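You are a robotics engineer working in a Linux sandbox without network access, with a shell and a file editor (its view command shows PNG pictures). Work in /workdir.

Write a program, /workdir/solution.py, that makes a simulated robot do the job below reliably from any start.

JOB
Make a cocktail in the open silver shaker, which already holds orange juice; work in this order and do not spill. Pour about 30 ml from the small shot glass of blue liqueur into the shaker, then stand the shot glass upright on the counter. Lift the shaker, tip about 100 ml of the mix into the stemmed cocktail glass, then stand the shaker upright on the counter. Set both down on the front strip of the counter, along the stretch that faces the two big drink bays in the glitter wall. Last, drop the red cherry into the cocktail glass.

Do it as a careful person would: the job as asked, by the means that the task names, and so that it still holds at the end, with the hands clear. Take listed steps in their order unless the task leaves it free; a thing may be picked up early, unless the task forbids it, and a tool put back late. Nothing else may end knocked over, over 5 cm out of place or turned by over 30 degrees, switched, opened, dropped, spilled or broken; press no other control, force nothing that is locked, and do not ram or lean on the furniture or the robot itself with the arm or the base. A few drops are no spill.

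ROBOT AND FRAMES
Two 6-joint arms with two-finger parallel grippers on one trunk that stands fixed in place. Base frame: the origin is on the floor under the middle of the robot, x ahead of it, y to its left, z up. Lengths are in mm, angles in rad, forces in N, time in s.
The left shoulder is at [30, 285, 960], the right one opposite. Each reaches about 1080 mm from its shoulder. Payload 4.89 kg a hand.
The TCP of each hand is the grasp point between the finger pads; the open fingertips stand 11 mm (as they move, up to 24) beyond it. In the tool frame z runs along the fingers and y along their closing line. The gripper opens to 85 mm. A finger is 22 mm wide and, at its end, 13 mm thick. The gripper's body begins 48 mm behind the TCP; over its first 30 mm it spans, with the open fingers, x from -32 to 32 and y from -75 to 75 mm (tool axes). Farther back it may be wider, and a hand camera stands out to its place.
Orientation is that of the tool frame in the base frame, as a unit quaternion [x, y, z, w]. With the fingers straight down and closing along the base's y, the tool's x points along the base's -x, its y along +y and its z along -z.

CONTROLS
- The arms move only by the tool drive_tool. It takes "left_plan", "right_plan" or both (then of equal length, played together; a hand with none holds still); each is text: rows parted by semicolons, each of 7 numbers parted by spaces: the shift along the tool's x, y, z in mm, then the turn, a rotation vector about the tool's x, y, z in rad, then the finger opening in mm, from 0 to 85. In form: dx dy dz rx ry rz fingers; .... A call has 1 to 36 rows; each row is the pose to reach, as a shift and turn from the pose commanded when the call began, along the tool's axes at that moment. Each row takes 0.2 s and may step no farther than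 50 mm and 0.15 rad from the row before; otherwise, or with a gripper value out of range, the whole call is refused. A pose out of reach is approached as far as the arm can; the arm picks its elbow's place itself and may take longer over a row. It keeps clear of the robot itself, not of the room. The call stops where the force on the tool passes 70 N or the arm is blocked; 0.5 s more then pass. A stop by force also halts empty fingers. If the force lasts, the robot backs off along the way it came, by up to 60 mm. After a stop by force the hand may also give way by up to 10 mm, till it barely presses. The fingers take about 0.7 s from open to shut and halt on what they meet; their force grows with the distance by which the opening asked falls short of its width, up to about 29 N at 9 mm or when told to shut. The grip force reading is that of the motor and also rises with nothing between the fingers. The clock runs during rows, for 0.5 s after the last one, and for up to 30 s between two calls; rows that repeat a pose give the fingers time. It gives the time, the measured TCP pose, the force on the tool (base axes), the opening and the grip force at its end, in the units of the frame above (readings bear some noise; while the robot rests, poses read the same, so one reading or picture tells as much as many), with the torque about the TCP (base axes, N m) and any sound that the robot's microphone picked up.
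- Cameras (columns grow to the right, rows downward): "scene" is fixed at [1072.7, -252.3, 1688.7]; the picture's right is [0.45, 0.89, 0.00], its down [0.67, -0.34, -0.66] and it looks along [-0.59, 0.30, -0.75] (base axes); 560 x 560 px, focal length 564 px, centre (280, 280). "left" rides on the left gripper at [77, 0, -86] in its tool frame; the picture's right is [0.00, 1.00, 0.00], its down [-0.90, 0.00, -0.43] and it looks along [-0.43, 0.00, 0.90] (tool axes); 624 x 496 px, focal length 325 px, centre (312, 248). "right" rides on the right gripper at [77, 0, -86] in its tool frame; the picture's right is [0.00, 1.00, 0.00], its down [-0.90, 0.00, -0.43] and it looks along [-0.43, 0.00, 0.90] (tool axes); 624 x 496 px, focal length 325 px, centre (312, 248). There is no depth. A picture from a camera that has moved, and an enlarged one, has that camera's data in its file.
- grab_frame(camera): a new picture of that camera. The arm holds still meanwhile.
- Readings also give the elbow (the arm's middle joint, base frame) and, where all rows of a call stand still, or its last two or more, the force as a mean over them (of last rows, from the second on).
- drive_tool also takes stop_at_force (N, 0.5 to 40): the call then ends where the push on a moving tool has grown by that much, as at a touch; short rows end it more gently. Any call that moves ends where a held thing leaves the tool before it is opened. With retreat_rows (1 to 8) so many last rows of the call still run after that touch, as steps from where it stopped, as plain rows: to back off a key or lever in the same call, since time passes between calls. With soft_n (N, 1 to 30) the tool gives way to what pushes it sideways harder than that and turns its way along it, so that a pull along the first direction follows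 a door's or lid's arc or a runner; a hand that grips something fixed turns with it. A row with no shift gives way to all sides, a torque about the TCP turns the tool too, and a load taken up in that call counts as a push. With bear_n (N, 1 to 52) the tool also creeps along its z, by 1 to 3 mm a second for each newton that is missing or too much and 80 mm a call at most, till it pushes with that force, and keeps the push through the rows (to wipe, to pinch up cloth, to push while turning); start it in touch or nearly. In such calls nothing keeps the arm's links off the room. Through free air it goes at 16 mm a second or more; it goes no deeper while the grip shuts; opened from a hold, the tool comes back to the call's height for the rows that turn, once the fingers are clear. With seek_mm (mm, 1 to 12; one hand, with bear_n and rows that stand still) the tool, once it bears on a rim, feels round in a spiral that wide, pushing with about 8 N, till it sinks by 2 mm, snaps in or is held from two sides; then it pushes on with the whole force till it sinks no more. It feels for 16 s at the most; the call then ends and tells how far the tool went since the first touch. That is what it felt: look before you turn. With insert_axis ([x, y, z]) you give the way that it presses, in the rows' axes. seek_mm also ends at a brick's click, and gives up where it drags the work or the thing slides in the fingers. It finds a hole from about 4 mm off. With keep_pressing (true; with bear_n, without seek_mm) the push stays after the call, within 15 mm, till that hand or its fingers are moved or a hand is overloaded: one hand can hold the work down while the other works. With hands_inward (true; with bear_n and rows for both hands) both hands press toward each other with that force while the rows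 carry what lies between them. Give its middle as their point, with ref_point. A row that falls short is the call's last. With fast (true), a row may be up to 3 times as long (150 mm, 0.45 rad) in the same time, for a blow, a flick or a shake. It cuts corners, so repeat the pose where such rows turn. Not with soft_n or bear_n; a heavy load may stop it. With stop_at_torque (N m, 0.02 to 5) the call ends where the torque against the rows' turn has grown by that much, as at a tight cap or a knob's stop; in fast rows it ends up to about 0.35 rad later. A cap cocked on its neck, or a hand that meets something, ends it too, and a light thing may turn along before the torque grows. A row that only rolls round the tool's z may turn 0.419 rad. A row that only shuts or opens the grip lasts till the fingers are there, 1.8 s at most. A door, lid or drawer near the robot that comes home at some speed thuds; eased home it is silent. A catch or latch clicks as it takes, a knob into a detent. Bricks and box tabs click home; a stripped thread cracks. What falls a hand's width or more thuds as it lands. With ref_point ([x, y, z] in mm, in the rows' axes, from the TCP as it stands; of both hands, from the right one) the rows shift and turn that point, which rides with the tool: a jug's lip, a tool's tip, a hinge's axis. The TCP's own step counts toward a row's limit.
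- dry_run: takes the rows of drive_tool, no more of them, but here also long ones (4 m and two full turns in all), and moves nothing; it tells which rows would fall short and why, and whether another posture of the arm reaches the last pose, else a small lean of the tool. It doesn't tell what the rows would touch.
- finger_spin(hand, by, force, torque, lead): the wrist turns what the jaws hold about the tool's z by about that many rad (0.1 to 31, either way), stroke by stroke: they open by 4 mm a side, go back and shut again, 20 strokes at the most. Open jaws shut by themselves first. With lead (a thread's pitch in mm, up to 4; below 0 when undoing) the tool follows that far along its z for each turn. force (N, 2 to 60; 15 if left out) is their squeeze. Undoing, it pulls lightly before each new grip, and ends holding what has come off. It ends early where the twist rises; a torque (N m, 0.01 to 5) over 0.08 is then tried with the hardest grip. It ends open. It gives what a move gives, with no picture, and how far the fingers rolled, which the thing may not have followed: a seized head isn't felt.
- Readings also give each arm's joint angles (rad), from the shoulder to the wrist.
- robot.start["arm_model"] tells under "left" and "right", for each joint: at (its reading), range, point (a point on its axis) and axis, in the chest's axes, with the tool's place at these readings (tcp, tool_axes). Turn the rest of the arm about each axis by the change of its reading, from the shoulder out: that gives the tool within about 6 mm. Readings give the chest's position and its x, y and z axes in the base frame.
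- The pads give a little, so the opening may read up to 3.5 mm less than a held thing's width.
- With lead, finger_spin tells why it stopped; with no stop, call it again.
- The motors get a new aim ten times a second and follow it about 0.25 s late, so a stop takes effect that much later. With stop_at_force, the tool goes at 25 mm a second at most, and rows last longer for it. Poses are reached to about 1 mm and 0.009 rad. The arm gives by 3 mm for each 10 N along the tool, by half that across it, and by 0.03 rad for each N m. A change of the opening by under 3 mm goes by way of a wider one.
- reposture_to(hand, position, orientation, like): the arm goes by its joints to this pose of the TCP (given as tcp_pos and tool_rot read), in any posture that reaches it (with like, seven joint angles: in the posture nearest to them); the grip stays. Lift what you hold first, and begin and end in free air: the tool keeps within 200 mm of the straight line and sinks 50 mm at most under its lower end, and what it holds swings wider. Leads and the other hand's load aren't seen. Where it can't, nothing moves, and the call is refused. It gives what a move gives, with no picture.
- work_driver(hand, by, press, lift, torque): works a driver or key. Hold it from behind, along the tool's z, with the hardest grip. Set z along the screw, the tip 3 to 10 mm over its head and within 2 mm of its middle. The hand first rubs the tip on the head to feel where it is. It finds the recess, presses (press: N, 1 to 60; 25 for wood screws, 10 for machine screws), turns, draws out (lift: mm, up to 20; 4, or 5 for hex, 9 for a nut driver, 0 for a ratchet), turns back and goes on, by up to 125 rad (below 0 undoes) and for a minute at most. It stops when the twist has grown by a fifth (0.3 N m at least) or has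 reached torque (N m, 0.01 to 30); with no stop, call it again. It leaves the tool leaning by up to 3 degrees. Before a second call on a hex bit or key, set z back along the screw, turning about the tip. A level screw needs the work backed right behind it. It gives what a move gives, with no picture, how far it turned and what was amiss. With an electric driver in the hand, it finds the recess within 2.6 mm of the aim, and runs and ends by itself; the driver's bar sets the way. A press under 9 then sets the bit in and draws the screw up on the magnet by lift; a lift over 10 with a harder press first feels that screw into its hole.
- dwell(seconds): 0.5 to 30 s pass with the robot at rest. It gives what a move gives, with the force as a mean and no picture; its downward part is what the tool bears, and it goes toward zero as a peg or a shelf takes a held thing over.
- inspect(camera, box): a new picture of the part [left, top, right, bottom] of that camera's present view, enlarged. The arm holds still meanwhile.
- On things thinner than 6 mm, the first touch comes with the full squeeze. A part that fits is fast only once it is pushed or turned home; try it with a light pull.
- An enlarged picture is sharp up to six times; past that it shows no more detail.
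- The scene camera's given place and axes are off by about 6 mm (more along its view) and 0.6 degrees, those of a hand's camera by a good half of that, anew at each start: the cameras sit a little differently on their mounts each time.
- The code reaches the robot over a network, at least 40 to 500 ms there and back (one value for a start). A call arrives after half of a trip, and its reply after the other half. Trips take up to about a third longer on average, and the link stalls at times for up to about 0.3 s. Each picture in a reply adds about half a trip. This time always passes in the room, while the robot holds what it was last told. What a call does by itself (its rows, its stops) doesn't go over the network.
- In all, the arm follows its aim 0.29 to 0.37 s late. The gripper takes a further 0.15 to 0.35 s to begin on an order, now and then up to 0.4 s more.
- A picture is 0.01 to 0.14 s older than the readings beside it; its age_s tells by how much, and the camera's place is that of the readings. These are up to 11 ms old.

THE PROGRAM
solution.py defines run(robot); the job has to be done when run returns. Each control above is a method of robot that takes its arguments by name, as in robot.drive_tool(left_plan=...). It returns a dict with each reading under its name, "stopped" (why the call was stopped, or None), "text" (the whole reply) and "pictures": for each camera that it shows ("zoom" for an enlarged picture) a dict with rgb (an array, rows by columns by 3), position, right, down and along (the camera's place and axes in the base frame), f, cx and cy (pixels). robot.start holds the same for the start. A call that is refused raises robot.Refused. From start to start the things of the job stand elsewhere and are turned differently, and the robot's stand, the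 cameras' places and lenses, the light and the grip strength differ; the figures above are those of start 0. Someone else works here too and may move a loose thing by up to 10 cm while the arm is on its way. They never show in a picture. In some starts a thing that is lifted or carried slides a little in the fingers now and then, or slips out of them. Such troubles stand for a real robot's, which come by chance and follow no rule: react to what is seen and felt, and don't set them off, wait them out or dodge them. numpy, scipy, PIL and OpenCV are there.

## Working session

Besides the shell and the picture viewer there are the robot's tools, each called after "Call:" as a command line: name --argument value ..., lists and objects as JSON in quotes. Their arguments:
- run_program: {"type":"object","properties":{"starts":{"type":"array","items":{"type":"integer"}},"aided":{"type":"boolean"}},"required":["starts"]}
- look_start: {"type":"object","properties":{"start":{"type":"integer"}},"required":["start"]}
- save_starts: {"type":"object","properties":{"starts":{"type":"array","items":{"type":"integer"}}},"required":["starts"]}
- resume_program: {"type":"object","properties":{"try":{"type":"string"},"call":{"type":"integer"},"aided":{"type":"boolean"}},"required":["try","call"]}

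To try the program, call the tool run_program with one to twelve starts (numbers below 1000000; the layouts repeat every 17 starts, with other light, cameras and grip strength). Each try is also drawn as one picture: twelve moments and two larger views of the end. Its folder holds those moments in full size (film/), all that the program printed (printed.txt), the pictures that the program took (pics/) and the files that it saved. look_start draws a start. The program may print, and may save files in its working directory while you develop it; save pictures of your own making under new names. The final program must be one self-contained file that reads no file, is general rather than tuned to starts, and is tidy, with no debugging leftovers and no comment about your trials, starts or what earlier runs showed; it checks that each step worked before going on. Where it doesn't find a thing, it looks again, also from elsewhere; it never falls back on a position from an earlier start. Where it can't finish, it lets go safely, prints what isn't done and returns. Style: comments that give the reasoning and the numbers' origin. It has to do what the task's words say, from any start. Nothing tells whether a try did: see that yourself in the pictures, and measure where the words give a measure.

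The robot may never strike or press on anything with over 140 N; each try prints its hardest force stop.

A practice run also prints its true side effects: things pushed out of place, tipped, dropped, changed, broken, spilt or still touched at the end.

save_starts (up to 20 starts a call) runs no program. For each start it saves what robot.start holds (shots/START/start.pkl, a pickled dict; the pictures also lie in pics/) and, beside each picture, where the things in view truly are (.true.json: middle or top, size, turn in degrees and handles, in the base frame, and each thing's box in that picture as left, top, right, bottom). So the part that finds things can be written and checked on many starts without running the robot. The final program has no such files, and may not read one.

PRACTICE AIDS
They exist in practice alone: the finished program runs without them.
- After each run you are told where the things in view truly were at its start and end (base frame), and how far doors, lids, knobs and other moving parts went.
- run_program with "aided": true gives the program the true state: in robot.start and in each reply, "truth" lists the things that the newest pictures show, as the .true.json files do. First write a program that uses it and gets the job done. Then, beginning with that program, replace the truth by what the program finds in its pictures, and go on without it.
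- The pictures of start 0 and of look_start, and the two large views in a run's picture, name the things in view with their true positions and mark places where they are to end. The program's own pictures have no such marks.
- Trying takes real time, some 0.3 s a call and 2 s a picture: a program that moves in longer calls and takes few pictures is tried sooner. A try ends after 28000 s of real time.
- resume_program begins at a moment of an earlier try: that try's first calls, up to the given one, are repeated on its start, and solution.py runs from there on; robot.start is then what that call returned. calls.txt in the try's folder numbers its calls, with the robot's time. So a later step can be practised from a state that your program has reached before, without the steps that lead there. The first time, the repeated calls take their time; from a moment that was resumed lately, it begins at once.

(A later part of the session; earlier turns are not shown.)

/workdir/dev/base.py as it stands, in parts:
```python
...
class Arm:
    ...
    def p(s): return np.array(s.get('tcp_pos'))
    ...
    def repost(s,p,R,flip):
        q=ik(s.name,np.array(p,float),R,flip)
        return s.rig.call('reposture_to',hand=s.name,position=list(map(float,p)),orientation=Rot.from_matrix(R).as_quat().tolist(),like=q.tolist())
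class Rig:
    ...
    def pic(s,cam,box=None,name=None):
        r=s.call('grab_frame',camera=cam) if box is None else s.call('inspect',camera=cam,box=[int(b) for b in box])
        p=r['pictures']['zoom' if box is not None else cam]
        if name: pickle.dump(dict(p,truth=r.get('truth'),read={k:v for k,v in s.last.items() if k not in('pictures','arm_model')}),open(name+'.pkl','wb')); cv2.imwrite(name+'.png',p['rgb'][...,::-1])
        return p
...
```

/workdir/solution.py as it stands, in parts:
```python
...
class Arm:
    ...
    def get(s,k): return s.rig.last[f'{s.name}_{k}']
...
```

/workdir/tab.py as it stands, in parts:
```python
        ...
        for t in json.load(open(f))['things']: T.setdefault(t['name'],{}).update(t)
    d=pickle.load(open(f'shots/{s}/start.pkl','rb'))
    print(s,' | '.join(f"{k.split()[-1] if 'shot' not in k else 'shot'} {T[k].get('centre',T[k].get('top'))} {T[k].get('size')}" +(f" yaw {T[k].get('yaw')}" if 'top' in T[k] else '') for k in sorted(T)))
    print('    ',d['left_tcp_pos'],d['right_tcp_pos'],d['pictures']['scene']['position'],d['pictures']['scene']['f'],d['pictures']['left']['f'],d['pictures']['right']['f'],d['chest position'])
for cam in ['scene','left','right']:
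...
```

View /workdir/pics/m.png

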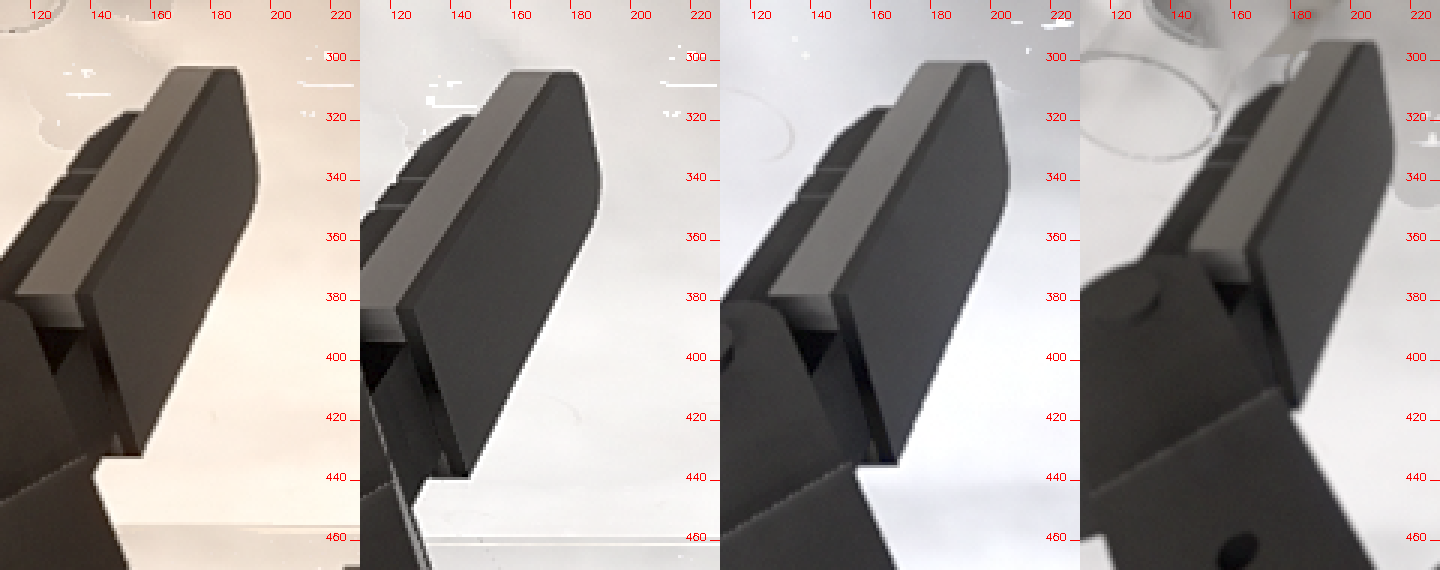

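```bash
cd /workdir; cat > dev/p1_head.py <<'E'
"""Mix a cocktail: shot glass -> shaker -> stemmed glass, then the cherry.

Units are mm, rad, ml and N in the robot's base frame. The file has four parts:
seeing (rims, colours, liquid levels), the robot's geometry, planning against
what was seen, and the job itself with a check after every step.
"""
import math
from collections import namedtuple

import cv2
import numpy as np
from scipy import ndimage, optimize
from scipy.spatial.transform import Rotation

UP = np.array([0.0, 0.0, 1.0])
rad = math.radians

COUNTER = 820.0  # height of the bar's top over the floor

# Outer shape of the things, as radius over height; the last pair is the rim.
# Measured in rectified side views of each thing.
Shape = namedtuple("Shape", "z r")
SHAPES = {
    "shot glass": Shape((0, 60), (18.5, 24.7)),
    "shaker": Shape((0, 165), (31.5, 41.2)),
    "cocktail glass": Shape((0, 80, 120, 140), (36, 36, 51, 51)),  # hull round foot and stem
    "cherry": Shape((0, 19), (10, 10)),
    "tumbler": Shape((0, 92), (36, 39.5)),
    "jigger": Shape((0, 88), (21, 22)),
}
SHOT, SHAKER, GLASS, CHERRY = "shot glass", "shaker", "cocktail glass", "cherry"
# Radius of the line that a rim draws in a picture: the middle of a glass wall,
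# the very edge of a metal one.
RIM_LINE = {SHOT: 23.7, SHAKER: 40.8, GLASS: 50.2, "tumbler": 38.5, "jigger": 21.3}
# The hollow of the two vessels that are poured from: the wall is 2 mm thick
# on the shot glass, over a 12 mm base, and under 1 mm on the shaker.
HOLLOW = {SHOT: Shape((12, 60), (17.2, 22.8)), SHAKER: Shape((2, 165), (30.7, 40.4))}
# The hollow of the cocktail glass: its outline less a wall of 2 mm.
BOWL = Shape((83, 86, 96, 106, 116, 122, 128, 140), (0, 12, 26, 37, 44.3, 47.2, 49, 49))

SHOT_ML, DRINK_ML = 30.0, 100.0


class GiveUp(Exception):
    """A step cannot be done, or was seen to have failed for good."""


def height(kind):
    return SHAPES[kind].z[-1]


def radius(kind, z):
    return np.interp(z, *SHAPES[kind])


def at(xy, z):
    """The point z above the counter at xy."""
    return np.array([xy[0], xy[1], COUNTER + z])


def turn(vector):
    return Rotation.from_rotvec(vector).as_matrix()


def heading(angle):
    return np.array([math.cos(angle), math.sin(angle), 0.0])


def wrap(angle, middle=0.0):
    return (angle - middle + math.pi) % (2 * math.pi) - math.pi + middle


def upright_ml(hollow, level):
    """What an upright vessel holds when filled to this height."""
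    z = np.linspace(hollow.z[0], max(level, hollow.z[0]), 200)
    return float(np.mean(math.pi * np.interp(z, *hollow) ** 2) * (z[-1] - z[0])) / 1000


def kept_ml(kind, tilt):
    """What stays in a vessel tilted this far: all below the level of its lip."""
    hollow = HOLLOW[kind]
    z = np.linspace(hollow.z[0], hollow.z[-1], 300)
    r = np.interp(z, *hollow)
    chord = np.clip((hollow.r[-1] - (z[-1] - z) / math.tan(tilt)) / r, -1, 1)
    area = r * r * (np.arccos(chord) - chord * np.sqrt(1 - chord * chord))
    return float(np.mean(area) * (z[-1] - z[0])) / 1000


def tilt_keeping(kind, ml):
    """The tilt at which just this much stays in the vessel."""
    tilts = np.radians(np.arange(86.0, 1.0, -0.5))
    return float(np.interp(ml, [kept_ml(kind, t) for t in tilts], tilts))


E
cat > dev/p2_see.py <<'E'
# --------------------------------------------------------------------- seeing

class View:
    """One picture with its camera's pose."""

    def __init__(self, picture, shift=0.0):
        self.rgb = np.asarray(picture["rgb"], np.float32)
        self.position = np.asarray(picture["position"], float) + shift
        self.axes = np.array([picture[k] for k in ("right", "down", "along")], float)
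        self.f = picture["f"]
        self.centre = np.array([picture["cx"], picture["cy"]], float)
        self.clear = np.ones(self.rgb.shape[:2], np.uint8)  # 0 where the hand is in the way
        self.grey = self.rgb.mean(axis=2)

    def project(self, points):
        d = (np.asarray(points, float) - self.position) @ self.axes.T
        return self.centre + self.f * d[..., :2] / np.maximum(d[..., 2:], 1.0)

    def on_level(self, pixel, z):
        """Where the ray through a pixel meets the level z above the counter."""
        ray = np.append((np.asarray(pixel) - self.centre) / self.f, 1.0) @ self.axes
        return self.position + ray * (COUNTER + z - self.position[2]) / ray[2]

    def sample(self, image, points):
        """The image's values at a 2-D array of points; pixel k spans k to k + 1."""
        uv = (self.project(points) - 0.5).astype(np.float32)
        return cv2.remap(image, uv[..., 0], uv[..., 1], cv2.INTER_LINEAR,
                         borderMode=cv2.BORDER_REPLICATE)

    def shows(self, points):
        uv = (self.project(points) - 0.5).astype(np.float32)
        return cv2.remap(self.clear, uv[..., 0], uv[..., 1], cv2.INTER_NEAREST) > 0

    def hide(self, points):
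        """Mark the outline of these points as hidden."""
        points = points[(points - self.position) @ self.axes[2] > 5]
        if len(points) > 2:
            uv = np.clip(self.project(points), -20000, 20000).astype(np.int32)
            cv2.fillConvexPoly(self.clear, cv2.convexHull(uv), 0)


class Grid:
    """A patch of the counter, sampled evenly: rows run along x, columns along y."""

    def __init__(self, low, high, step):
        self.low, self.step = np.asarray(low, float), step
        self.x = np.arange(low[0], high[0], step)
        self.y = np.arange(low[1], high[1], step)

    def points(self, z):
        x, y = np.meshgrid(self.x, self.y, indexing="ij")
        return np.stack([x, y, np.full_like(x, COUNTER + z)], axis=-1)

    def place(self, index):
        return self.low + self.step * np.asarray(index, float)


def mount_error(views, position, rot):
    """Offset of a hand camera from its given place, in the tool's axes.

    The open pads, 115 mm from the lens, move by 3 px for each mm of offset.
    Their outline is fitted to the brightest value of each pixel over several
    pictures, in which the dark pads stand against the white counter. The
    views are those of one hand; position and rot belong to the first.
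    """
    view = views[0]
    image = np.log(np.max([v.grey for v in views], axis=0) + 20)
    t = np.linspace(0, 1, 14)[:, None]
    # Edges of the 22 x 37.5 mm pad, each with the way out of it.
    edges = [((10.0, 44.0, 10.0), (10.0, 49.0, 10.0), (0.5, 0, 0.87)),
             ((6.0, 42.5, 11.0), (-6.0, 42.5, 11.0), (0, -1, 0)),
             ((-11.0, 42.5, 4.0), (-11.0, 42.5, -23.0), (-0.5, -0.87, 0))]
    edge = np.vstack([np.add(a, t * np.subtract(b, a)) for a, b, _ in edges])
    out = np.repeat([o for _, _, o in edges], len(t), axis=0)
    edge, out = (np.vstack([a, a * [1, -1, 1]]) for a in (edge, out))

    def contrast(shifts, reach, smooth):
        outer, inner = (view.sample(smooth, position + (edge + s * out - shifts[:, None]) @ rot.T)
                        for s in (reach, -reach))
        return np.clip(outer - inner, -0.5, 1.2).mean(axis=1)

    best = np.zeros(3)
    for span, reach, blur in ((8.0, 1.2, 2.0), (2.0, 0.6, 1.0), (0.6, 0.5, 1.0)):
        line = np.linspace(-span, span, 15)
        shifts = best + np.stack(np.meshgrid(line, line, line), axis=-1).reshape(-1, 3)
        score = contrast(shifts, reach, cv2.GaussianBlur(image, (0, 0), blur))
        best = shifts[score.argmax()]
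    return best if score.max() > 0.25 else np.zeros(3)


def rim_scores(views, kind, grid):
    """How well a rim of this kind fits at each place of the grid, 0 to 1.

    Each picture is laid on the level of the rim, where the rim is a circle of
    known size. The score is the share of that circle along which an edge runs,
    of either sign and however faint, so glass counts as much as steel. Only a
    rim at the right height falls on one place in all the views.
    """
    r = RIM_LINE[kind]
    n = int((r + 4) / grid.step) + 2
    pad = n * grid.step
    wide = Grid(grid.low - pad, (grid.x[-1] + pad + 1, grid.y[-1] + pad + 1), grid.step)
    points = wide.points(height(kind))
    i, j = np.mgrid[-n:n + 1, -n:n + 1] * grid.step
    ring = np.exp(-0.5 * ((np.hypot(i, j) - r) / max(0.8, 0.7 * grid.step)) ** 2)
    ring = (ring / ring.sum()).astype(np.float32)
    angle = 2 * np.arctan2(j, i).astype(np.float32)
    along, across, seen = (np.zeros(points.shape[:2], np.float32) for _ in range(3))
    for view in views:
        # Smooth a picture that is finer than the grid, so thin lines are not skipped.
        fine = view.f * grid.step / np.linalg.norm(points.mean(axis=(0, 1)) - view.position)
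        image = cv2.GaussianBlur(np.log(view.grey + 25), (0, 0), max(0.5, 0.45 * fine))
        flat = view.sample(image, points)
        shown = cv2.erode(view.shows(points).astype(np.uint8), np.ones((5, 5), np.uint8))
        gi, gj = (cv2.Sobel(flat, cv2.CV_32F, *k, scale=0.125 / grid.step) for k in ((0, 1), (1, 0)))
        a, b, power = (cv2.GaussianBlur(m, (0, 0), max(0.7, 0.6 / grid.step))
                       for m in (gi * gi - gj * gj, 2 * gi * gj, gi * gi + gj * gj))
        weight = shown / (power + 0.02 ** 2)  # grain and shadows stay under 2 % a mm
        along += a * weight
        across += b * weight
        seen += shown
    fit = cv2.filter2D(along, -1, ring * np.cos(angle)) + cv2.filter2D(across, -1, ring * np.sin(angle))
    cover = cv2.filter2D(seen, -1, ring)
    # A place seen only in part, or by few of several views, counts for less.
    score = fit / (np.maximum(cover, 0.6) + (0.3 if len(views) > 1 else 0.0))
    return score[n:n + len(grid.x), n:n + len(grid.y)]


def peaks(score, grid, least, apart, most):
    """The best places of a score map, as (xy, score), between the grid's points."""
    score, found = score.copy(), []
    ii, jj = np.indices(score.shape)
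    while len(found) < most and score.max() > least:
        i, j = np.unravel_index(score.argmax(), score.shape)
        distance = np.hypot(ii - i, jj - j) * grid.step
        weight = np.maximum(score - 0.85 * score[i, j], 0) * (distance < 4)
        found.append((grid.place(ndimage.center_of_mass(weight)), float(score[i, j])))
        score[distance < apart] = 0
    return found


def colour_mask(view, kind):
    """Pixels of the deep blue liqueur or the red cherry; ratios outlast a colour cast."""
    r, g, b = cv2.split(cv2.GaussianBlur(view.rgb, (0, 0), 0.7))
    if kind == SHOT:
        mask = (b > 1.9 * g + 8) & (b > 2.0 * r + 8)
    else:
        mask = (r > 2.3 * g + 12) & (r > 2.0 * b + 12)
    return (mask & (view.clear > 0)).astype(np.uint8)


def colour_spots(view, kind, z):
    """Patches of a thing's colour, as (xy on level z, width in mm, light share round it)."""
    mask = colour_mask(view, kind)
    mask = cv2.morphologyEx(mask, cv2.MORPH_CLOSE, np.ones((3 + 2 * int(view.f / 300),) * 2, np.uint8))
    light = view.grey > 0.4 * np.percentile(view.grey, 85)
    spots = []
    for outline in cv2.findContours(mask, cv2.RETR_EXTERNAL, cv2.CHAIN_APPROX_NONE)[0]:
        if len(outline) < 8:
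            continue
        patch = cv2.fillConvexPoly(np.zeros_like(mask), cv2.convexHull(outline), 1)
        row, column = ndimage.center_of_mass(patch)
        point = view.on_level((column + 0.5, row + 0.5), z)
        depth = (point - view.position) @ view.axes[2]
        if depth <= 0:
            continue
        pixels = 2 * math.sqrt(patch.sum() / math.pi)
        slant = depth / np.linalg.norm(point - view.position)  # off the axis a ball is stretched
        gap = ndimage.distance_transform_edt(patch == 0)
        around = (gap > 0.25 * pixels) & (gap < 0.7 * pixels) & (view.clear > 0)
        spots.append((point[:2], pixels * depth / view.f * math.sqrt(slant),
                      float(light[around].mean()) if around.any() else 0.0))
    return spots


def find_by_colour(views, kind, low, high):
    """Where most views show the liqueur or the cherry within a box, or None."""
    # The size and the light counter round it rule out knobs, buttons and mirror images.
    z, widths = (34.0, (22, 70)) if kind == SHOT else (9.5, (13, 26))
    places = [xy for view in views for xy, width, light in colour_spots(view, kind, z)
              if widths[0] < width < widths[1] and light > (0.2 if kind == SHOT else 0.4)
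              and np.all(xy > low) and np.all(xy < high)]
    if not places:
        return None
    places = np.array(places)
    together = np.linalg.norm(places[:, None] - places, axis=2) < 18
    return np.median(places[together[together.sum(axis=1).argmax()]], axis=0)


def find(views, kind, low, high, step):
    """The place of one of the job's things within a box, or None."""
    least = 0.42
    if kind in (SHOT, CHERRY):
        xy = find_by_colour(views, kind, low, high)
        if xy is None or kind == CHERRY:
            return xy
        low, high, step, least = xy - 16, xy + 16, min(step, 0.7), 0.25
    grid = Grid(low, high, step)
    best = peaks(rim_scores(views, kind, grid), grid, least, 30, 1)
    return best[0][0] if best else None


def front_edge(views):
    """The x of the counter's front edge: where dark floor and doors give way to white."""
    grid = Grid((380, -500), (800, 600), 2.0)
    points, edges = grid.points(0), []
    for view in views:
        flat, shown = view.sample(view.grey, points), view.shows(points)
        if shown.sum() < 1000:
            continue
        light = flat > 0.45 * np.percentile(flat[shown], 85)
        for j in range(0, len(grid.y), 5):
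            for i in np.flatnonzero(light[1:, j] & ~light[:-1, j]) + 1:
                # 10 mm dark, then 50 mm light: a drawer's handle is far thinner.
                if i >= 5 and shown[i - 5:i + 25, j].all() and light[i:i + 25, j].all():
                    if not light[i - 5:i, j].any():
                        edges.append(grid.x[i])
                    break
    return float(np.median(edges)) if len(edges) > 20 else None


def bay_stretch(view):
    """The y from and to which the two big drink bays reach, or None.

    The wall stands where the white counter ends. Laid on that plane, the big
    bays are the dark gaps in the glitter 350 to 500 mm over the counter, above
    the small bays beside them.
    """
    grid = Grid((1300, view.position[1] - 400), (3000, view.position[1] + 400), 10.0)
    depth = np.median(view.sample(view.grey, grid.points(0)), axis=1)
    ends = np.flatnonzero(depth < 0.65 * np.median(depth[:40]))
    if len(ends) == 0:
        return None
    y = np.arange(-1200.0, 1800.0, 10.0)
    yy, zz = np.meshgrid(y, COUNTER + np.arange(350.0, 500.0, 5.0))
    band = view.sample(view.grey, np.stack([np.full_like(yy, grid.x[ends[0]]), yy, zz], axis=-1))
    shade = ndimage.median_filter(np.percentile(band, 35, axis=0), 7)
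    dark = shade < 0.6 * np.percentile(shade[np.abs(y - view.position[1]) < 1100], 85)
    labels, count = ndimage.label(ndimage.binary_closing(dark, np.ones(5)))
    gaps = [y[labels == k + 1][[0, -1]] for k in range(count)]
    gaps = [g for g in gaps if 450 < g[1] - g[0] < 800]
    for a, b in zip(gaps, gaps[1:]):
        if b[0] - a[1] < 300:
            return float(a[0]), float(b[1])
    return None


def low_clutter(views, grid):
    """Height of the flat things (spoon, coasters, control box) over the grid.

    A place is taken where every view that sees it shows something dark, coloured
    or sharp-edged; what a tall thing merely hides differs between the views.
    The height is a bound: steep from the outline inward, up to the 45 mm of
    the control box, the tallest of them.
    """
    points = grid.points(5)
    free, seen = (np.zeros(points.shape[:2], bool) for _ in range(2))
    for view in views:
        flat, shown = view.sample(view.rgb, points), view.shows(points)
        if shown.sum() < 1000:
            continue
        flat = flat / np.percentile(flat[shown], 70, axis=0)
        grey = flat.mean(axis=2)
        tint = np.ptp(flat, axis=2) / (flat.max(axis=2) + 0.05)
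        log = np.log(grey + 0.1)
        edge = cv2.morphologyEx(log, cv2.MORPH_CLOSE, np.ones((7, 7), np.uint8)) - log
        taken = (grey < 0.3) | (tint > 0.25) | (edge > 0.25)
        taken = ndimage.binary_closing(taken, np.ones((5, 5)))
        free |= shown & ~ndimage.binary_dilation(taken)
        seen |= shown
    taken = ndimage.binary_fill_holes(seen & ~free)
    taken = ndimage.binary_opening(taken, np.ones((2, 2)))
    inward = (ndimage.distance_transform_edt(taken) - 1) * grid.step
    return np.where(taken, np.clip(2.5 * inward, 3, 45), 0.0), seen


E
cat > dev/t_see.py <<'E'
import sys,glob,pickle,time,json
exec(open('dev/p1_head.py').read()+open('dev/p2_see.py').read())
L=lambda f:pickle.load(open(f,'rb'))
def box(x,y,z): return np.array([[a,b,c] for a in x for b in y for c in z],float)
def mk(p,read,h,err):
    R=Rotation.from_quat(read[h+'_tool_rot']).as_matrix(); P=np.array(read[h+'_tcp_pos'])
    v=View(p,R@err)
    for s in (1,-1):
        for b in (box((-13,13),(41*s,58*s),(13,-28)),box((-20,20),(30*s,80*s),(-22,-60))): v.hide(P+b@R.T)
    v.hide(P+box((-38,38),(-50,50),(-48,-70))@R.T)
    return v,P,R
out=[]
for d in sorted(glob.glob('runs/007*')):
    st=L(d+'/start.pkl'); T={t['name']:t for t in st['truth']}; views=[]; print(d); t0=time.time()
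    for h in ['left','right']:
        raw=[(L(f'{d}/{h[0]}{k}.pkl')) for k in range(2)]; raw=[(p,p['read']) for p in raw]+[(st['pictures'][h],st)]
        vs=[mk(p,r,h,np.zeros(3)) for p,r in raw]
        e=mount_error([v[0] for v in vs],*vs[0][1:]); print('  ',h,e.round(1),[(v[2].T@(v[0].position-v[1])).round(1) for v in vs])
        views+=[mk(p,r,h,e)[0] for p,r in raw]
        if h=='left': p=L(d+'/l2.pkl'); wall=mk(p,p['read'],h,e)[0]
    edge=front_edge(views); f=T['bar counter front']['top']; print('   edge',edge-(f[0]-180),'bays',np.subtract(bay_stretch(wall) or (0,0),f[1]))
    lo,hi=np.array([edge-10,-560]),np.array([edge+480,680]); g=Grid(lo,hi,1.5)
    for k,n in [(SHOT,'shot glass'),(SHAKER,'cocktail shaker'),(GLASS,'cocktail glass'),(CHERRY,'cocktail cherry')]:
        xy=find(views,k,lo,hi,1.5); print('  ',k,None if xy is None else (xy-T[n]['centre'][:2]).round(1),[round(s,2) for _,s in peaks(rim_scores(views,k,g),g,.1,30,3)] if k!=CHERRY else '',end=';')
    print()
    for k in ['tumbler','jigger']: print('  ',k,[(*xy.round().astype(int).tolist(),round(s,2)) for xy,s in peaks(rim_scores(views,k,g),g,.15,30,5)])
    g=Grid(lo,hi,2.); H,seen=low_clutter(views,g); out.append(np.where(seen,255-H*4-50*(H>0),128).astype(np.uint8)); print('  ',time.time()-t0)
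cv2.imwrite('pics/m.png',np.vstack([np.hstack(out[:2]),np.hstack(out[2:4]),np.hstack(out[4:])]))
E
python3 dev/t_see.py
```

```text
runs/007_start1
   left [ 1.1  2.1 -2.2] [array([ 77.1,   0.2, -85.1]), array([ 77.2,   0.3, -84.9]), array([ 77.2,   0.1, -85.2])]
   right [ 1.6  2.2 -1. ] [array([ 77.3,   1.2, -87. ]), array([ 77.6,   0.7, -86.8]), array([ 77.3,   1. , -86.9])]
   edge -34.0 bays [-690.  710.]
   shot glass [-1.   0.5] [0.68, 0.33, 0.31];   shaker [-1.7  0.6] [0.77, 0.32, 0.28];   cocktail glass [-0.4  1.7] [0.69, 0.34, 0.26];   cherry [-0.5  1. ] ;
   tumbler [(947, -119, 0.67), (937, 0, 0.65), (936, -239, 0.62), (893, -314, 0.33), (826, 662, 0.29)]
   jigger [(922, 116, 0.68), (669, -258, 0.38), (836, 574, 0.34), (695, -515, 0.33), (695, -482, 0.31)]
   4.095940113067627
runs/007_start15
   left [-0.9  2.9  1.3] [array([ 77.5,   0.4, -85.3]), array([ 76.7,   0.6, -85.1]), array([ 76.9,   0.4, -85.6])]
   right [-1.7 -1.4  4.1] [array([ 76.1,   0.5, -87.1]), array([ 76.2,   0.8, -86.3]), array([ 75.9,   0.7, -86.5])]
   edge -32.0 bays [-300. -300.]
   shot glass [3.5 1.3] [0.71, 0.34, 0.31];   shaker [1.6 1.7] [0.74, 0.27, 0.26];   cocktail glass [ 1.5 -0.2] [0.72, 0.33, 0.26];   cherry [ 3.2 -1.2] ;
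   tumbler [(868, -119, 0.78), (855, 1, 0.75), (856, -240, 0.7), (801, -462, 0.34), (829, -317, 0.31)]
   jigger [(840, 115, 0.79), (663, -472, 0.37), (698, -483, 0.32), (864, -221, 0.31), (698, -519, 0.31)]
   3.2457118034362793
runs/007_start19
   left [-2.4 -2.4  0.9] [array([ 77.2,  -0.6, -85.5]), array([ 77.2,  -0.5, -85.3]), array([ 76.6,  -0.4, -85.2])]
   right [ 2.1  0.8 -1.3] [array([ 77.6,  -0.8, -86.8]), array([ 77.5,  -0.6, -87. ]), array([ 77.6,  -0.3, -86.7])]
   edge -31.0 bays [-300. -300.]
   shot glass [2.2 0.3] [0.66, 0.28, 0.28];   shaker [2.9 2.1] [0.71, 0.36, 0.33];   cocktail glass [-1.7  0.5] [0.7, 0.26, 0.23];   cherry [2.  2.5] ;
   tumbler [(826, -118, 0.8), (814, 1, 0.78), (814, -239, 0.77), (785, 664, 0.32), (787, 570, 0.3)]
   jigger [(799, 116, 0.78), (833, 10, 0.34), (707, -118, 0.33), (840, -104, 0.33), (833, -231, 0.31)]
   2.9132306575775146
runs/007_start27
   left [-0.9 -4.2 -6.1] [array([ 77.1,   0. , -85.4]), array([ 77.4,   0.2, -85.3]), array([ 77.1,   0.3, -85.5])]
   right [-1.   0.8  9. ] [array([ 77.6,   0.9, -86.6]), array([ 77.3,   0.6, -86.5]), array([ 77.7,   0.7, -86.5])]
   edge -32.0 bays [-670.  720.]
   shot glass [1.3 0.1] [0.7, 0.33, 0.31];   shaker [1.3 0.9] [0.79, 0.32, 0.26];   cocktail glass [-2.6  0.2] [0.76, 0.33, 0.3];   cherry [-2.1  1. ] ;
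   tumbler [(1025, -239, 0.64), (1038, -120, 0.62), (1026, 0, 0.48), (960, -315, 0.33), (952, -418, 0.28)]
   jigger [(1010, 116, 0.57), (703, -469, 0.37), (1096, -18, 0.31), (870, 678, 0.3), (700, -521, 0.3)]
   2.9538283348083496
runs/007_start3
   left [ 1.8  2.9 -0.6] [array([ 76.9,   0.4, -85.2]), array([ 77. ,   0.8, -85. ]), array([ 76.7,   0.4, -85.2])]
   right [-0.2  2.1 -2.3] [array([ 76. ,   0.9, -86.5]), array([ 75.3,   0.3, -85.9]), array([ 75.9,   0.6, -86.9])]
   edge -32.0 bays [-300. -300.]
   shot glass [ 1.7 -0.3] [0.63, 0.32, 0.32];   shaker [ 1.6 -0.5] [0.8, 0.36, 0.27];   cocktail glass [-0.5 -0.4] [0.73, 0.33, 0.28];   cherry [ 1.8 -0.8] ;
   tumbler [(908, -208, 0.76), (897, -88, 0.75), (895, -327, 0.72), (831, -533, 0.34), (715, -212, 0.3)]
   jigger [(882, 27, 0.77), (700, -219, 0.41), (848, -291, 0.39), (659, -471, 0.33), (836, 574, 0.32)]
   3.0609920024871826
runs/007_start4
   left [-0.6 -3.2  0.5] [array([ 77. ,  -0.4, -85.3]), array([ 76.9,   0.1, -85.5]), array([ 76.8,  -0.4, -85.2])]
   right [0.1 0.2 7.4] [array([ 77.4,  -0.7, -86.8]), array([ 77.4,  -0.7, -86.6]), array([ 77.2,  -0.7, -86.5])]
   edge -38.0 bays [-680.  720.]
   shot glass [-1.2 -0.1] [0.6, 0.35, 0.33];   shaker [-0.7  0. ] [0.73, 0.29, 0.27];   cocktail glass [-1.3 -2.2] [0.69, 0.25, 0.24];   cherry [-0.1 -1.1] ;
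   tumbler [(895, -125, 0.75), (907, -6, 0.73), (895, 114, 0.72), (627, -38, 0.3), (825, 631, 0.28)]
   jigger [(879, 230, 0.74), (784, 304, 0.35), (833, 618, 0.34), (696, -472, 0.27), (618, -42, 0.26)]
   3.127537488937378
```

View /workdir/pics/m.png

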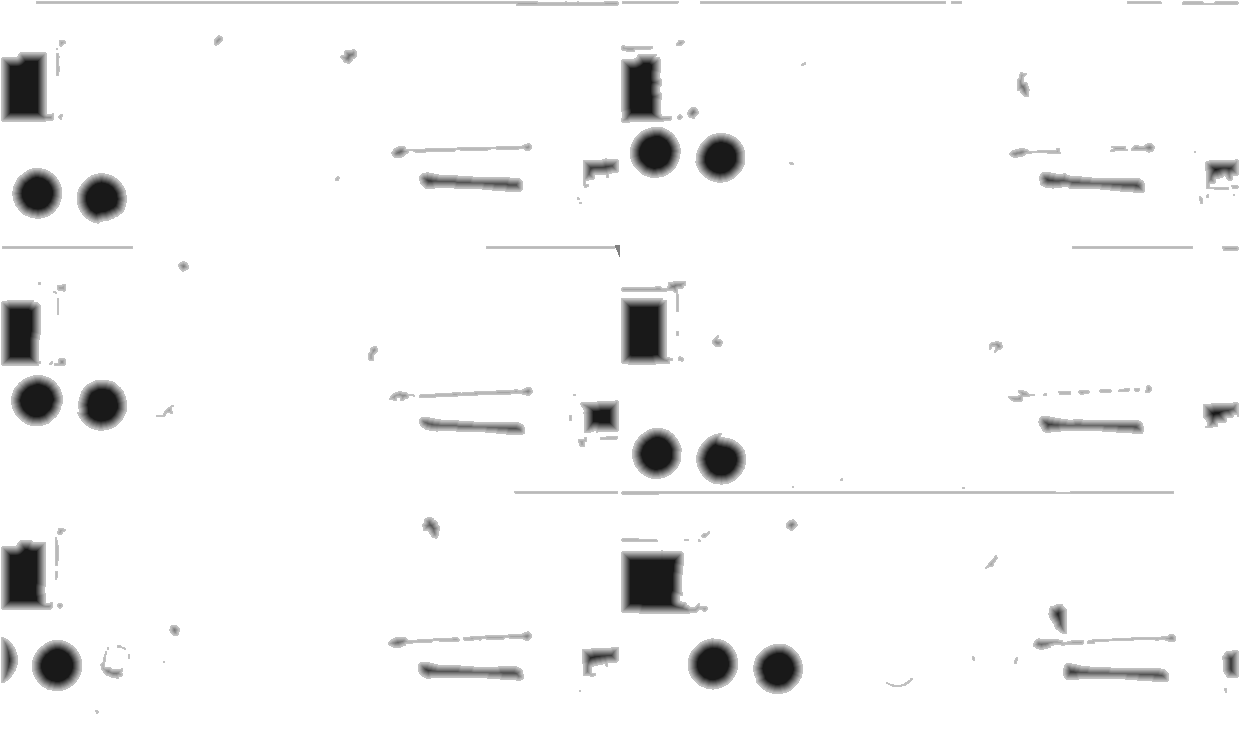

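```bash
cd /workdir; cat > dev/t_bay.py <<'E'
import sys,glob,pickle,time,json
exec(open('dev/p1_head.py').read()+open('dev/p2_see.py').read())
L=lambda f:pickle.load(open(f,'rb'))
out=[]
for d in sorted(glob.glob('runs/007*')):
    view=View(L(d+'/l2.pkl'))
    grid = Grid((1300, view.position[1] - 400), (3000, view.position[1] + 400), 10.0)
    depth = np.median(view.sample(view.grey, grid.points(0)), axis=1); print(depth[::8].round(), bay_stretch(view))
    y = np.arange(-1200.0, 1800.0, 5.0)
    yy, zz = np.meshgrid(y, COUNTER + np.arange(700.0, -50, -5.0))
    out.append(view.sample(view.grey, np.stack([np.full_like(yy, 2150), yy, zz], axis=-1)))
cv2.imwrite('pics/m.png',np.vstack([np.hstack(out[:2]),np.hstack(out[2:4]),np.hstack(out[4:])]))
E
python3 dev/t_bay.py
```

```text
[209. 220. 231. 230. 229. 219. 214. 226. 232. 234. 191. 140. 149. 159.
 172.  46.  29.  34.  39.  21.  19.  15.] (-390.0, 1010.0)
[236. 249. 255. 255. 255. 254. 239. 245. 255. 255. 255. 155. 171. 169.
 167. 200.  32.  31.  31.  59.  25.  22.] None
[209. 221. 228. 224. 220. 203. 206. 221. 228. 228. 169. 139. 145. 141.
 154.  38.  22.  22.  61.  18.  17.  13.] None
[183. 197. 208. 217. 213. 208. 192. 199. 211. 217. 199. 121. 139. 140.
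 135. 131.  22.  22.  44.  24.  16.  14.] (-360.0, 1010.0)
[191. 202. 212. 214. 211. 205. 195. 199. 210. 214. 202. 117. 137. 140.
 129. 188.  18.  23.  25.  49.  17.  17.] (-390.0, 1020.0)
[235. 248. 255. 255. 255. 248. 240. 253. 255. 255. 222. 157. 171. 167.
 198.  50.  31.  40.  66.  24.  22.  18.] (-320.0, 1070.0)[ WARN:0@0.971] global loadsave.cpp:1063 imwrite_ Unsupported depth image for selected encoder is fallbacked to CV_8U.
```

View /workdir/pics/m.png

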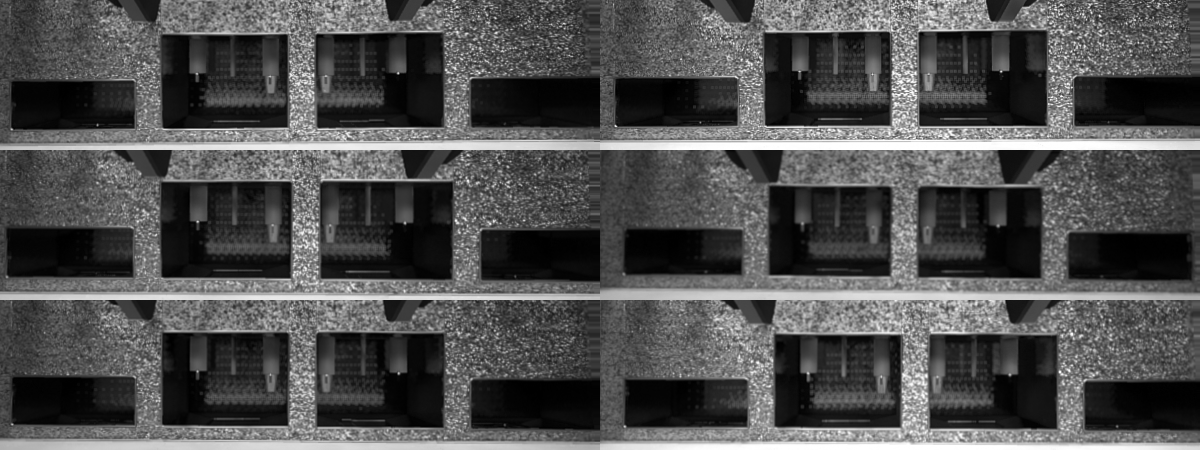

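```bash
cd /workdir; python3 - <<'E'
s=open('dev/p2_see.py').read()
a=s.index('def bay_stretch'); b=s.index('def low_clutter')
s=s[:a]+'''def bay_stretch(view):
    """The y from and to which the two big drink bays reach, or None.

    They are dark openings 640 mm wide and up to 530 mm over the counter, with
    a bright pillar of 130 mm between them and at either side. That pattern is
    sought along the wall, and at the wall's distance.
    """
    y = np.arange(-1400.0, 2000.0, 10.0)
    yy, zz = np.meshgrid(y, COUNTER + np.arange(130.0, 480.0, 10.0))
    offset = np.abs(np.arange(-820.0, 821.0, 10.0))
    parts = [offset < 60, (offset > 715), (offset > 80) & (offset < 690), (offset > 590) & (offset < 700)]
    pattern = sum(sign * part / part.sum() for sign, part in zip((1, 1, -1, -1), parts)) / 2
    best = (0.0, None)
    for wall in np.arange(1700.0, 2700.0, 40.0):
        band = view.sample(view.grey, np.stack([np.full_like(yy, wall), yy, zz], axis=-1))
        score = np.correlate(np.log(band + 10).mean(axis=0), pattern, "valid")
        best = max(best, (score.max(), y[score.argmax() + len(pattern) // 2]), key=lambda b: b[0])
    return (best[1] - 705, best[1] + 705) if best[0] > 0.55 else None


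'''+s[b:]
s=s.replace('''        taken = (grey < 0.3) | (tint > 0.25) | (edge > 0.25)
''','''        # Grey counts only beside black, as on the control box's side: else it is a shadow.
        black = ndimage.binary_opening(grey < 0.3, np.ones((7, 7)))
        taken = (grey < 0.3) | (tint > 0.25) | (edge > 0.25)
        taken |= (grey < 0.6) & ndimage.binary_dilation(black, iterations=int(30 / grid.step))
''')
s=s.replace('''        line = np.linspace(-span, span, 15)
        shifts = best + np.stack(np.meshgrid(line, line, line), axis=-1).reshape(-1, 3)
''','''        line = np.linspace(-span, span, 15)  # the error is largest along the view
        shifts = best + np.stack(np.meshgrid(line, line, 1.6 * line), axis=-1).reshape(-1, 3)
''')
s+='''def bowl_level(view, xy):
    """How high the drink stands in the cocktail glass, seen in over the near rim.

    The far wall is followed upward along a fan of lines; the level is where
    the drink's yellow ends on most of them. None for an empty glass.
    """
    away = math.atan2(xy[1] - view.position[1], xy[0] - view.position[0])
    fan = np.array([heading(away + a) for a in np.radians(np.arange(-60, 61, 4))])
    z = np.arange(88.0, 139.0, 0.25)
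    wall = at(xy, 0) + z[:, None, None] * UP + np.interp(z, *BOWL)[:, None, None] * fan
    r, g, b = np.moveaxis(view.sample(cv2.GaussianBlur(view.rgb, (0, 0), 1.0), wall), -1, 0)
    # The mix has next to no blue; the cork of a coaster behind it has half as much as red.
    yellow = np.clip(((np.minimum(r, g) - b) / (np.maximum(r, g) + 15) - 0.3) / 0.2, 0, 1)
    reach = 16  # rows: 4 mm below the level must be yellow, 4 mm above it not
    step = ndimage.correlate1d(yellow, np.r_[np.ones(reach), 0, -np.ones(reach)] / reach, axis=0)
    sure = step.max(axis=0) > 0.5
    return float(np.median(z[step.argmax(axis=0)][sure])) if sure.sum() >= 8 else None


def shot_level(view, base, rot):
    """How high the liqueur stands in the upright shot glass, seen from its side, or None."""
    toward = rot.T @ (view.position - base)
    fan = np.array([heading(math.atan2(toward[1], toward[0]) + a) for a in np.radians(np.arange(-40, 41, 4))])
    z = np.arange(8.0, 62.0, 0.25)
    wall = z[:, None, None] * UP + np.interp(z, *HOLLOW[SHOT])[:, None, None] * fan
    r, g, b = np.moveaxis(view.sample(view.rgb, base + wall @ rot.T), -1, 0)
    blue = np.clip(np.median((b - np.maximum(r, g)) / (b + 15), axis=1), 0, 1)
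    step = ndimage.correlate1d(blue, np.r_[np.ones(8), 0, -np.ones(8)] / 8)
    return float(z[step.argmax()]) if step.max() > 0.12 else None


'''
open('dev/p2_see.py','w').write(s)
E
cat > dev/p3_plan.py <<'E'
# ------------------------------------------------------- the robot's geometry

# The left arm of robot.start["arm_model"]; the right one is its mirror image.
SHOULDER = np.array([60.0, 420.0, 960.0])
UPPER_ARM, FOREARM, WRIST_OFFSET, WRIST, TOOL = 425.0, 392.0, 134.0, 100.0, 242.0
JOINT_LOW = np.array([-2.967, -1.658, 0.035, -1.152, -2.967, -3.054])
JOINT_HIGH = np.array([2.967, 1.955, 2.862, 4.765, 2.967, 3.054])
MIRROR = np.diag([1.0, -1.0, 1.0])
CAMERA, CAMERA_LEAN = np.array([77.0, 0.0, -86.0]), rad(25.5)
OPEN = 85.0

Pose = namedtuple("Pose", "p R")
# A held thing: the middle of its foot and its axes, in the tool's frame.
Load = namedtuple("Load", "kind offset rot")


def tool_rot(azimuth, pitch, flipped):
    """Fingers toward an azimuth and pitched down. In the wrist's flipped posture,
    which suits a level hand, the camera is on top; otherwise it is underneath."""
    z = math.cos(pitch) * heading(azimuth) - math.sin(pitch) * UP
    x = (math.sin(pitch) * heading(azimuth) + math.cos(pitch) * UP) * (1 if flipped else -1)
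    return np.column_stack([x, np.cross(z, x), z])


def shifted(pose, shift):
    return Pose(pose.p + shift, pose.R)


def solve_arm(side, flipped, pose):
    """Joint angles for a pose and balls (x, y, z, radius) round the links, or None."""
    mirror = np.eye(3) if side == "left" else MIRROR
    p, rot = mirror @ pose.p, mirror @ pose.R @ mirror
    wrist = p - TOOL * rot[:, 2]
    w = wrist - SHOULDER
    span = math.hypot(w[0], w[1])
    if span < WRIST_OFFSET + 50:
        return None
    pan = math.atan2(w[1], w[0]) + math.asin(WRIST_OFFSET / span)
    out, across = heading(pan), heading(pan + math.pi / 2)
    # In the arm's plane the wrist turns about y, x and z in turn.
    q = np.array([out, across, UP]) @ rot * [-1, 1, -1]
    a, b, c = math.atan2(q[0, 2], q[2, 2]), math.asin(np.clip(-q[1, 2], -1, 1)), math.atan2(q[1, 0], q[1, 1])
    if flipped:
        a, b, c = a + math.pi, -math.pi - b, c + math.pi
    u, v = w @ out - WRIST * math.cos(a), w[2] + WRIST * math.sin(a)
    cosine = (u * u + v * v - UPPER_ARM ** 2 - FOREARM ** 2) / (2 * UPPER_ARM * FOREARM)
    if abs(cosine) > 1:
        return None
    bend = math.acos(cosine)
    lift = math.atan2(u, v) - math.atan2(FOREARM * math.sin(bend), UPPER_ARM + FOREARM * math.cos(bend))
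    joints = np.array([-pan, lift, bend, wrap(lift + bend - a, 1.8), wrap(b + math.pi / 2), wrap(c)])
    elbow = SHOULDER + UPPER_ARM * (math.sin(lift) * out + math.cos(lift) * UP)
    end = SHOULDER + u * out + v * UP
    knee = end - WRIST_OFFSET * across
    inner = -WRIST_OFFSET * across
    balls = [(SHOULDER, 75), (SHOULDER + inner, 75), ((SHOULDER + elbow) / 2 + inner, 55),
             (elbow + inner, 70), (elbow, 70)]
    balls += [(elbow + t * (end - elbow), 45) for t in (0.25, 0.45, 0.65, 0.82)]
    balls += [(end, 56), ((end + knee) / 2, 48), (knee, 56), ((knee + wrist) / 2, 46), (wrist, 52),
              (p - 190 * rot[:, 2], 42), (p - 145 * rot[:, 2], 44)]
    return joints, np.array([[*(mirror @ centre), r] for centre, r in balls])


def joint_room(joints):
    """The least angle to a joint's end, a stretched elbow or a wrist in line."""
    return min((joints - JOINT_LOW).min(), (JOINT_HIGH - joints).min(),
               joints[2] - 0.2, abs(math.sin(joints[4])) - 0.25)


def fingertip(opening):
    """The fingers swing on arcs, so they reach farther beyond the TCP as they shut."""
    return float(np.interp(opening, (0, 20, 47, 71, 85), (24, 23.5, 20.5, 15.5, 11)))


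@functools.lru_cache(maxsize=None)
def hand_parts(opening):
    """Points on the boxes that bound the hand, in the tool's frame, the fingers first.

    Sizes are from the robot's description and from pictures of the hand; the
    knuckles stay 75 mm out however far the fingers shut.
    """
    gap, tip = opening / 2, fingertip(opening)
    side = [((-11, 11), (gap, gap + 13), (tip - 38, tip)),
            ((-14, 14), (gap, gap + 18), (tip - 50, tip - 32)),
            ((-19, 19), (gap - 6, gap + 32), (tip - 68, tip - 46)),
            ((-14, 14), (42, 75), (-95, -40))]
    boxes = [(x, (s * y[0], s * y[1]), z) for x, y, z in side for s in (1, -1)]
    boxes += [((-32, 32), (-42, 42), (-80, -48)), ((-38, 38), (-42, 42), (-130, -80)),
              ((-70, -38), (-24, 24), (-135, -80)), ((60, 98), (-16, 16), (-120, -78))]
    parts = []
    for k, box in enumerate(boxes):
        lines = [np.linspace(a, b, int(abs(b - a) / (13 if k < 2 else 22)) + 2) for a, b in box]
        parts.append(np.stack(np.meshgrid(*lines), axis=-1).reshape(-1, 3))
    return parts


@functools.lru_cache(maxsize=None)
def skin(kind):
    """Points on a thing's outside, in its own frame."""
    rings = np.linspace(0, height(kind), int(height(kind) / 16) + 2)
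    return np.array([z * UP + radius(kind, z) * heading(a)
                     for z in rings for a in np.linspace(0, 2 * math.pi, 16, endpoint=False)])


def load_points(load, pose):
    return pose.p + (load.offset + skin(load.kind) @ load.rot.T) @ pose.R.T


def holding_at(load, foot, rot):
    """The tool's pose that puts a held thing's foot and axes there."""
    tool = rot @ load.rot.T
    return Pose(foot - tool @ load.offset, tool)


def pour_pose(load, azimuth, side, lip, tilt):
    """The held vessel tilted toward azimuth + side, the low point of its rim at lip."""
    way = heading(azimuth + side)
    lean = turn(tilt * np.cross(UP, way))
    foot = lip - lean @ (height(load.kind) * UP + SHAPES[load.kind].r[-1] * way)
    return holding_at(load, foot, lean @ turn(azimuth * UP))


def between(a, b, other_way=False):
    """A straight move as (function of 0..1, length, angle); it swings about the
    vertical as far as it can, so what is held upright stays upright."""
    x, y, z, w = Rotation.from_matrix(b.R @ a.R.T).as_quat()
    swing = wrap(2 * math.atan2(z, w))
    if other_way:
        swing -= math.copysign(2 * math.pi, swing)
    rest = Rotation.from_matrix(turn(-swing * UP) @ b.R @ a.R.T).as_rotvec()
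    return (lambda t: Pose(a.p + t * (b.p - a.p), turn(t * swing * UP) @ turn(t * rest) @ a.R),
            float(np.linalg.norm(b.p - a.p)), math.hypot(swing, np.linalg.norm(rest)))


# ------------------------------------------------------------------- planning

# How an arm is set for a move: its posture, the fingers' opening, what it holds.
Setup = namedtuple("Setup", "side flipped opening load")
Grasp = namedtuple("Grasp", "setup load pose look")
Pour = namedtuple("Pour", "azimuth side raised")

CEILING = 1560.0  # the bottles hang from about 1650 mm up
BLOCKED = -1000.0
TILT_CLEAR = rad(55)  # the shaker, about a quarter full, stays dry-lipped up to here
SHOT_TILT_MOST, SHAKER_TILT_MOST = rad(62), rad(85)


def park_pose(side, flipped):
    """High up before the arm's own shoulder, clear of the counter and the other arm."""
    y = 430.0 if side == "left" else -430.0
    if flipped:
        return Pose(np.array([520.0, 0.8 * y, 1150.0]), tool_rot(0, 0.55, True))
    return Pose(np.array([450.0, y, 1210.0]), tool_rot(0, rad(90), False))


def arm_balls(setup, pose):
    """Balls round an arm with its hand and load, for the other arm to keep off."""
    hand = [(0, 0, -15, 58), (0, 40, -60, 48), (0, -40, -60, 48), (-25, 0, -105, 55), (75, 0, -100, 35)]
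    hand = np.array(hand, float)
    if setup.load:
        z = np.linspace(0, height(setup.load.kind), 4)
        centres = setup.load.offset + np.outer(z, setup.load.rot[:, 2])
        hand = np.vstack([hand, np.column_stack([centres, radius(setup.load.kind, z) + 4])])
    hand[:, :3] = pose.p + hand[:, :3] @ pose.R.T
    solved = solve_arm(setup.side, setup.flipped, pose)
    return np.vstack([solved[1], hand]) if solved else hand


def ball_gap(a, b):
    return float((np.linalg.norm(a[:, None, :3] - b[:, :3], axis=2) - a[:, 3:] - b[:, 3]).min())


def bearing(side, xy):
    """The azimuth in which an arm points when its wrist is near xy."""
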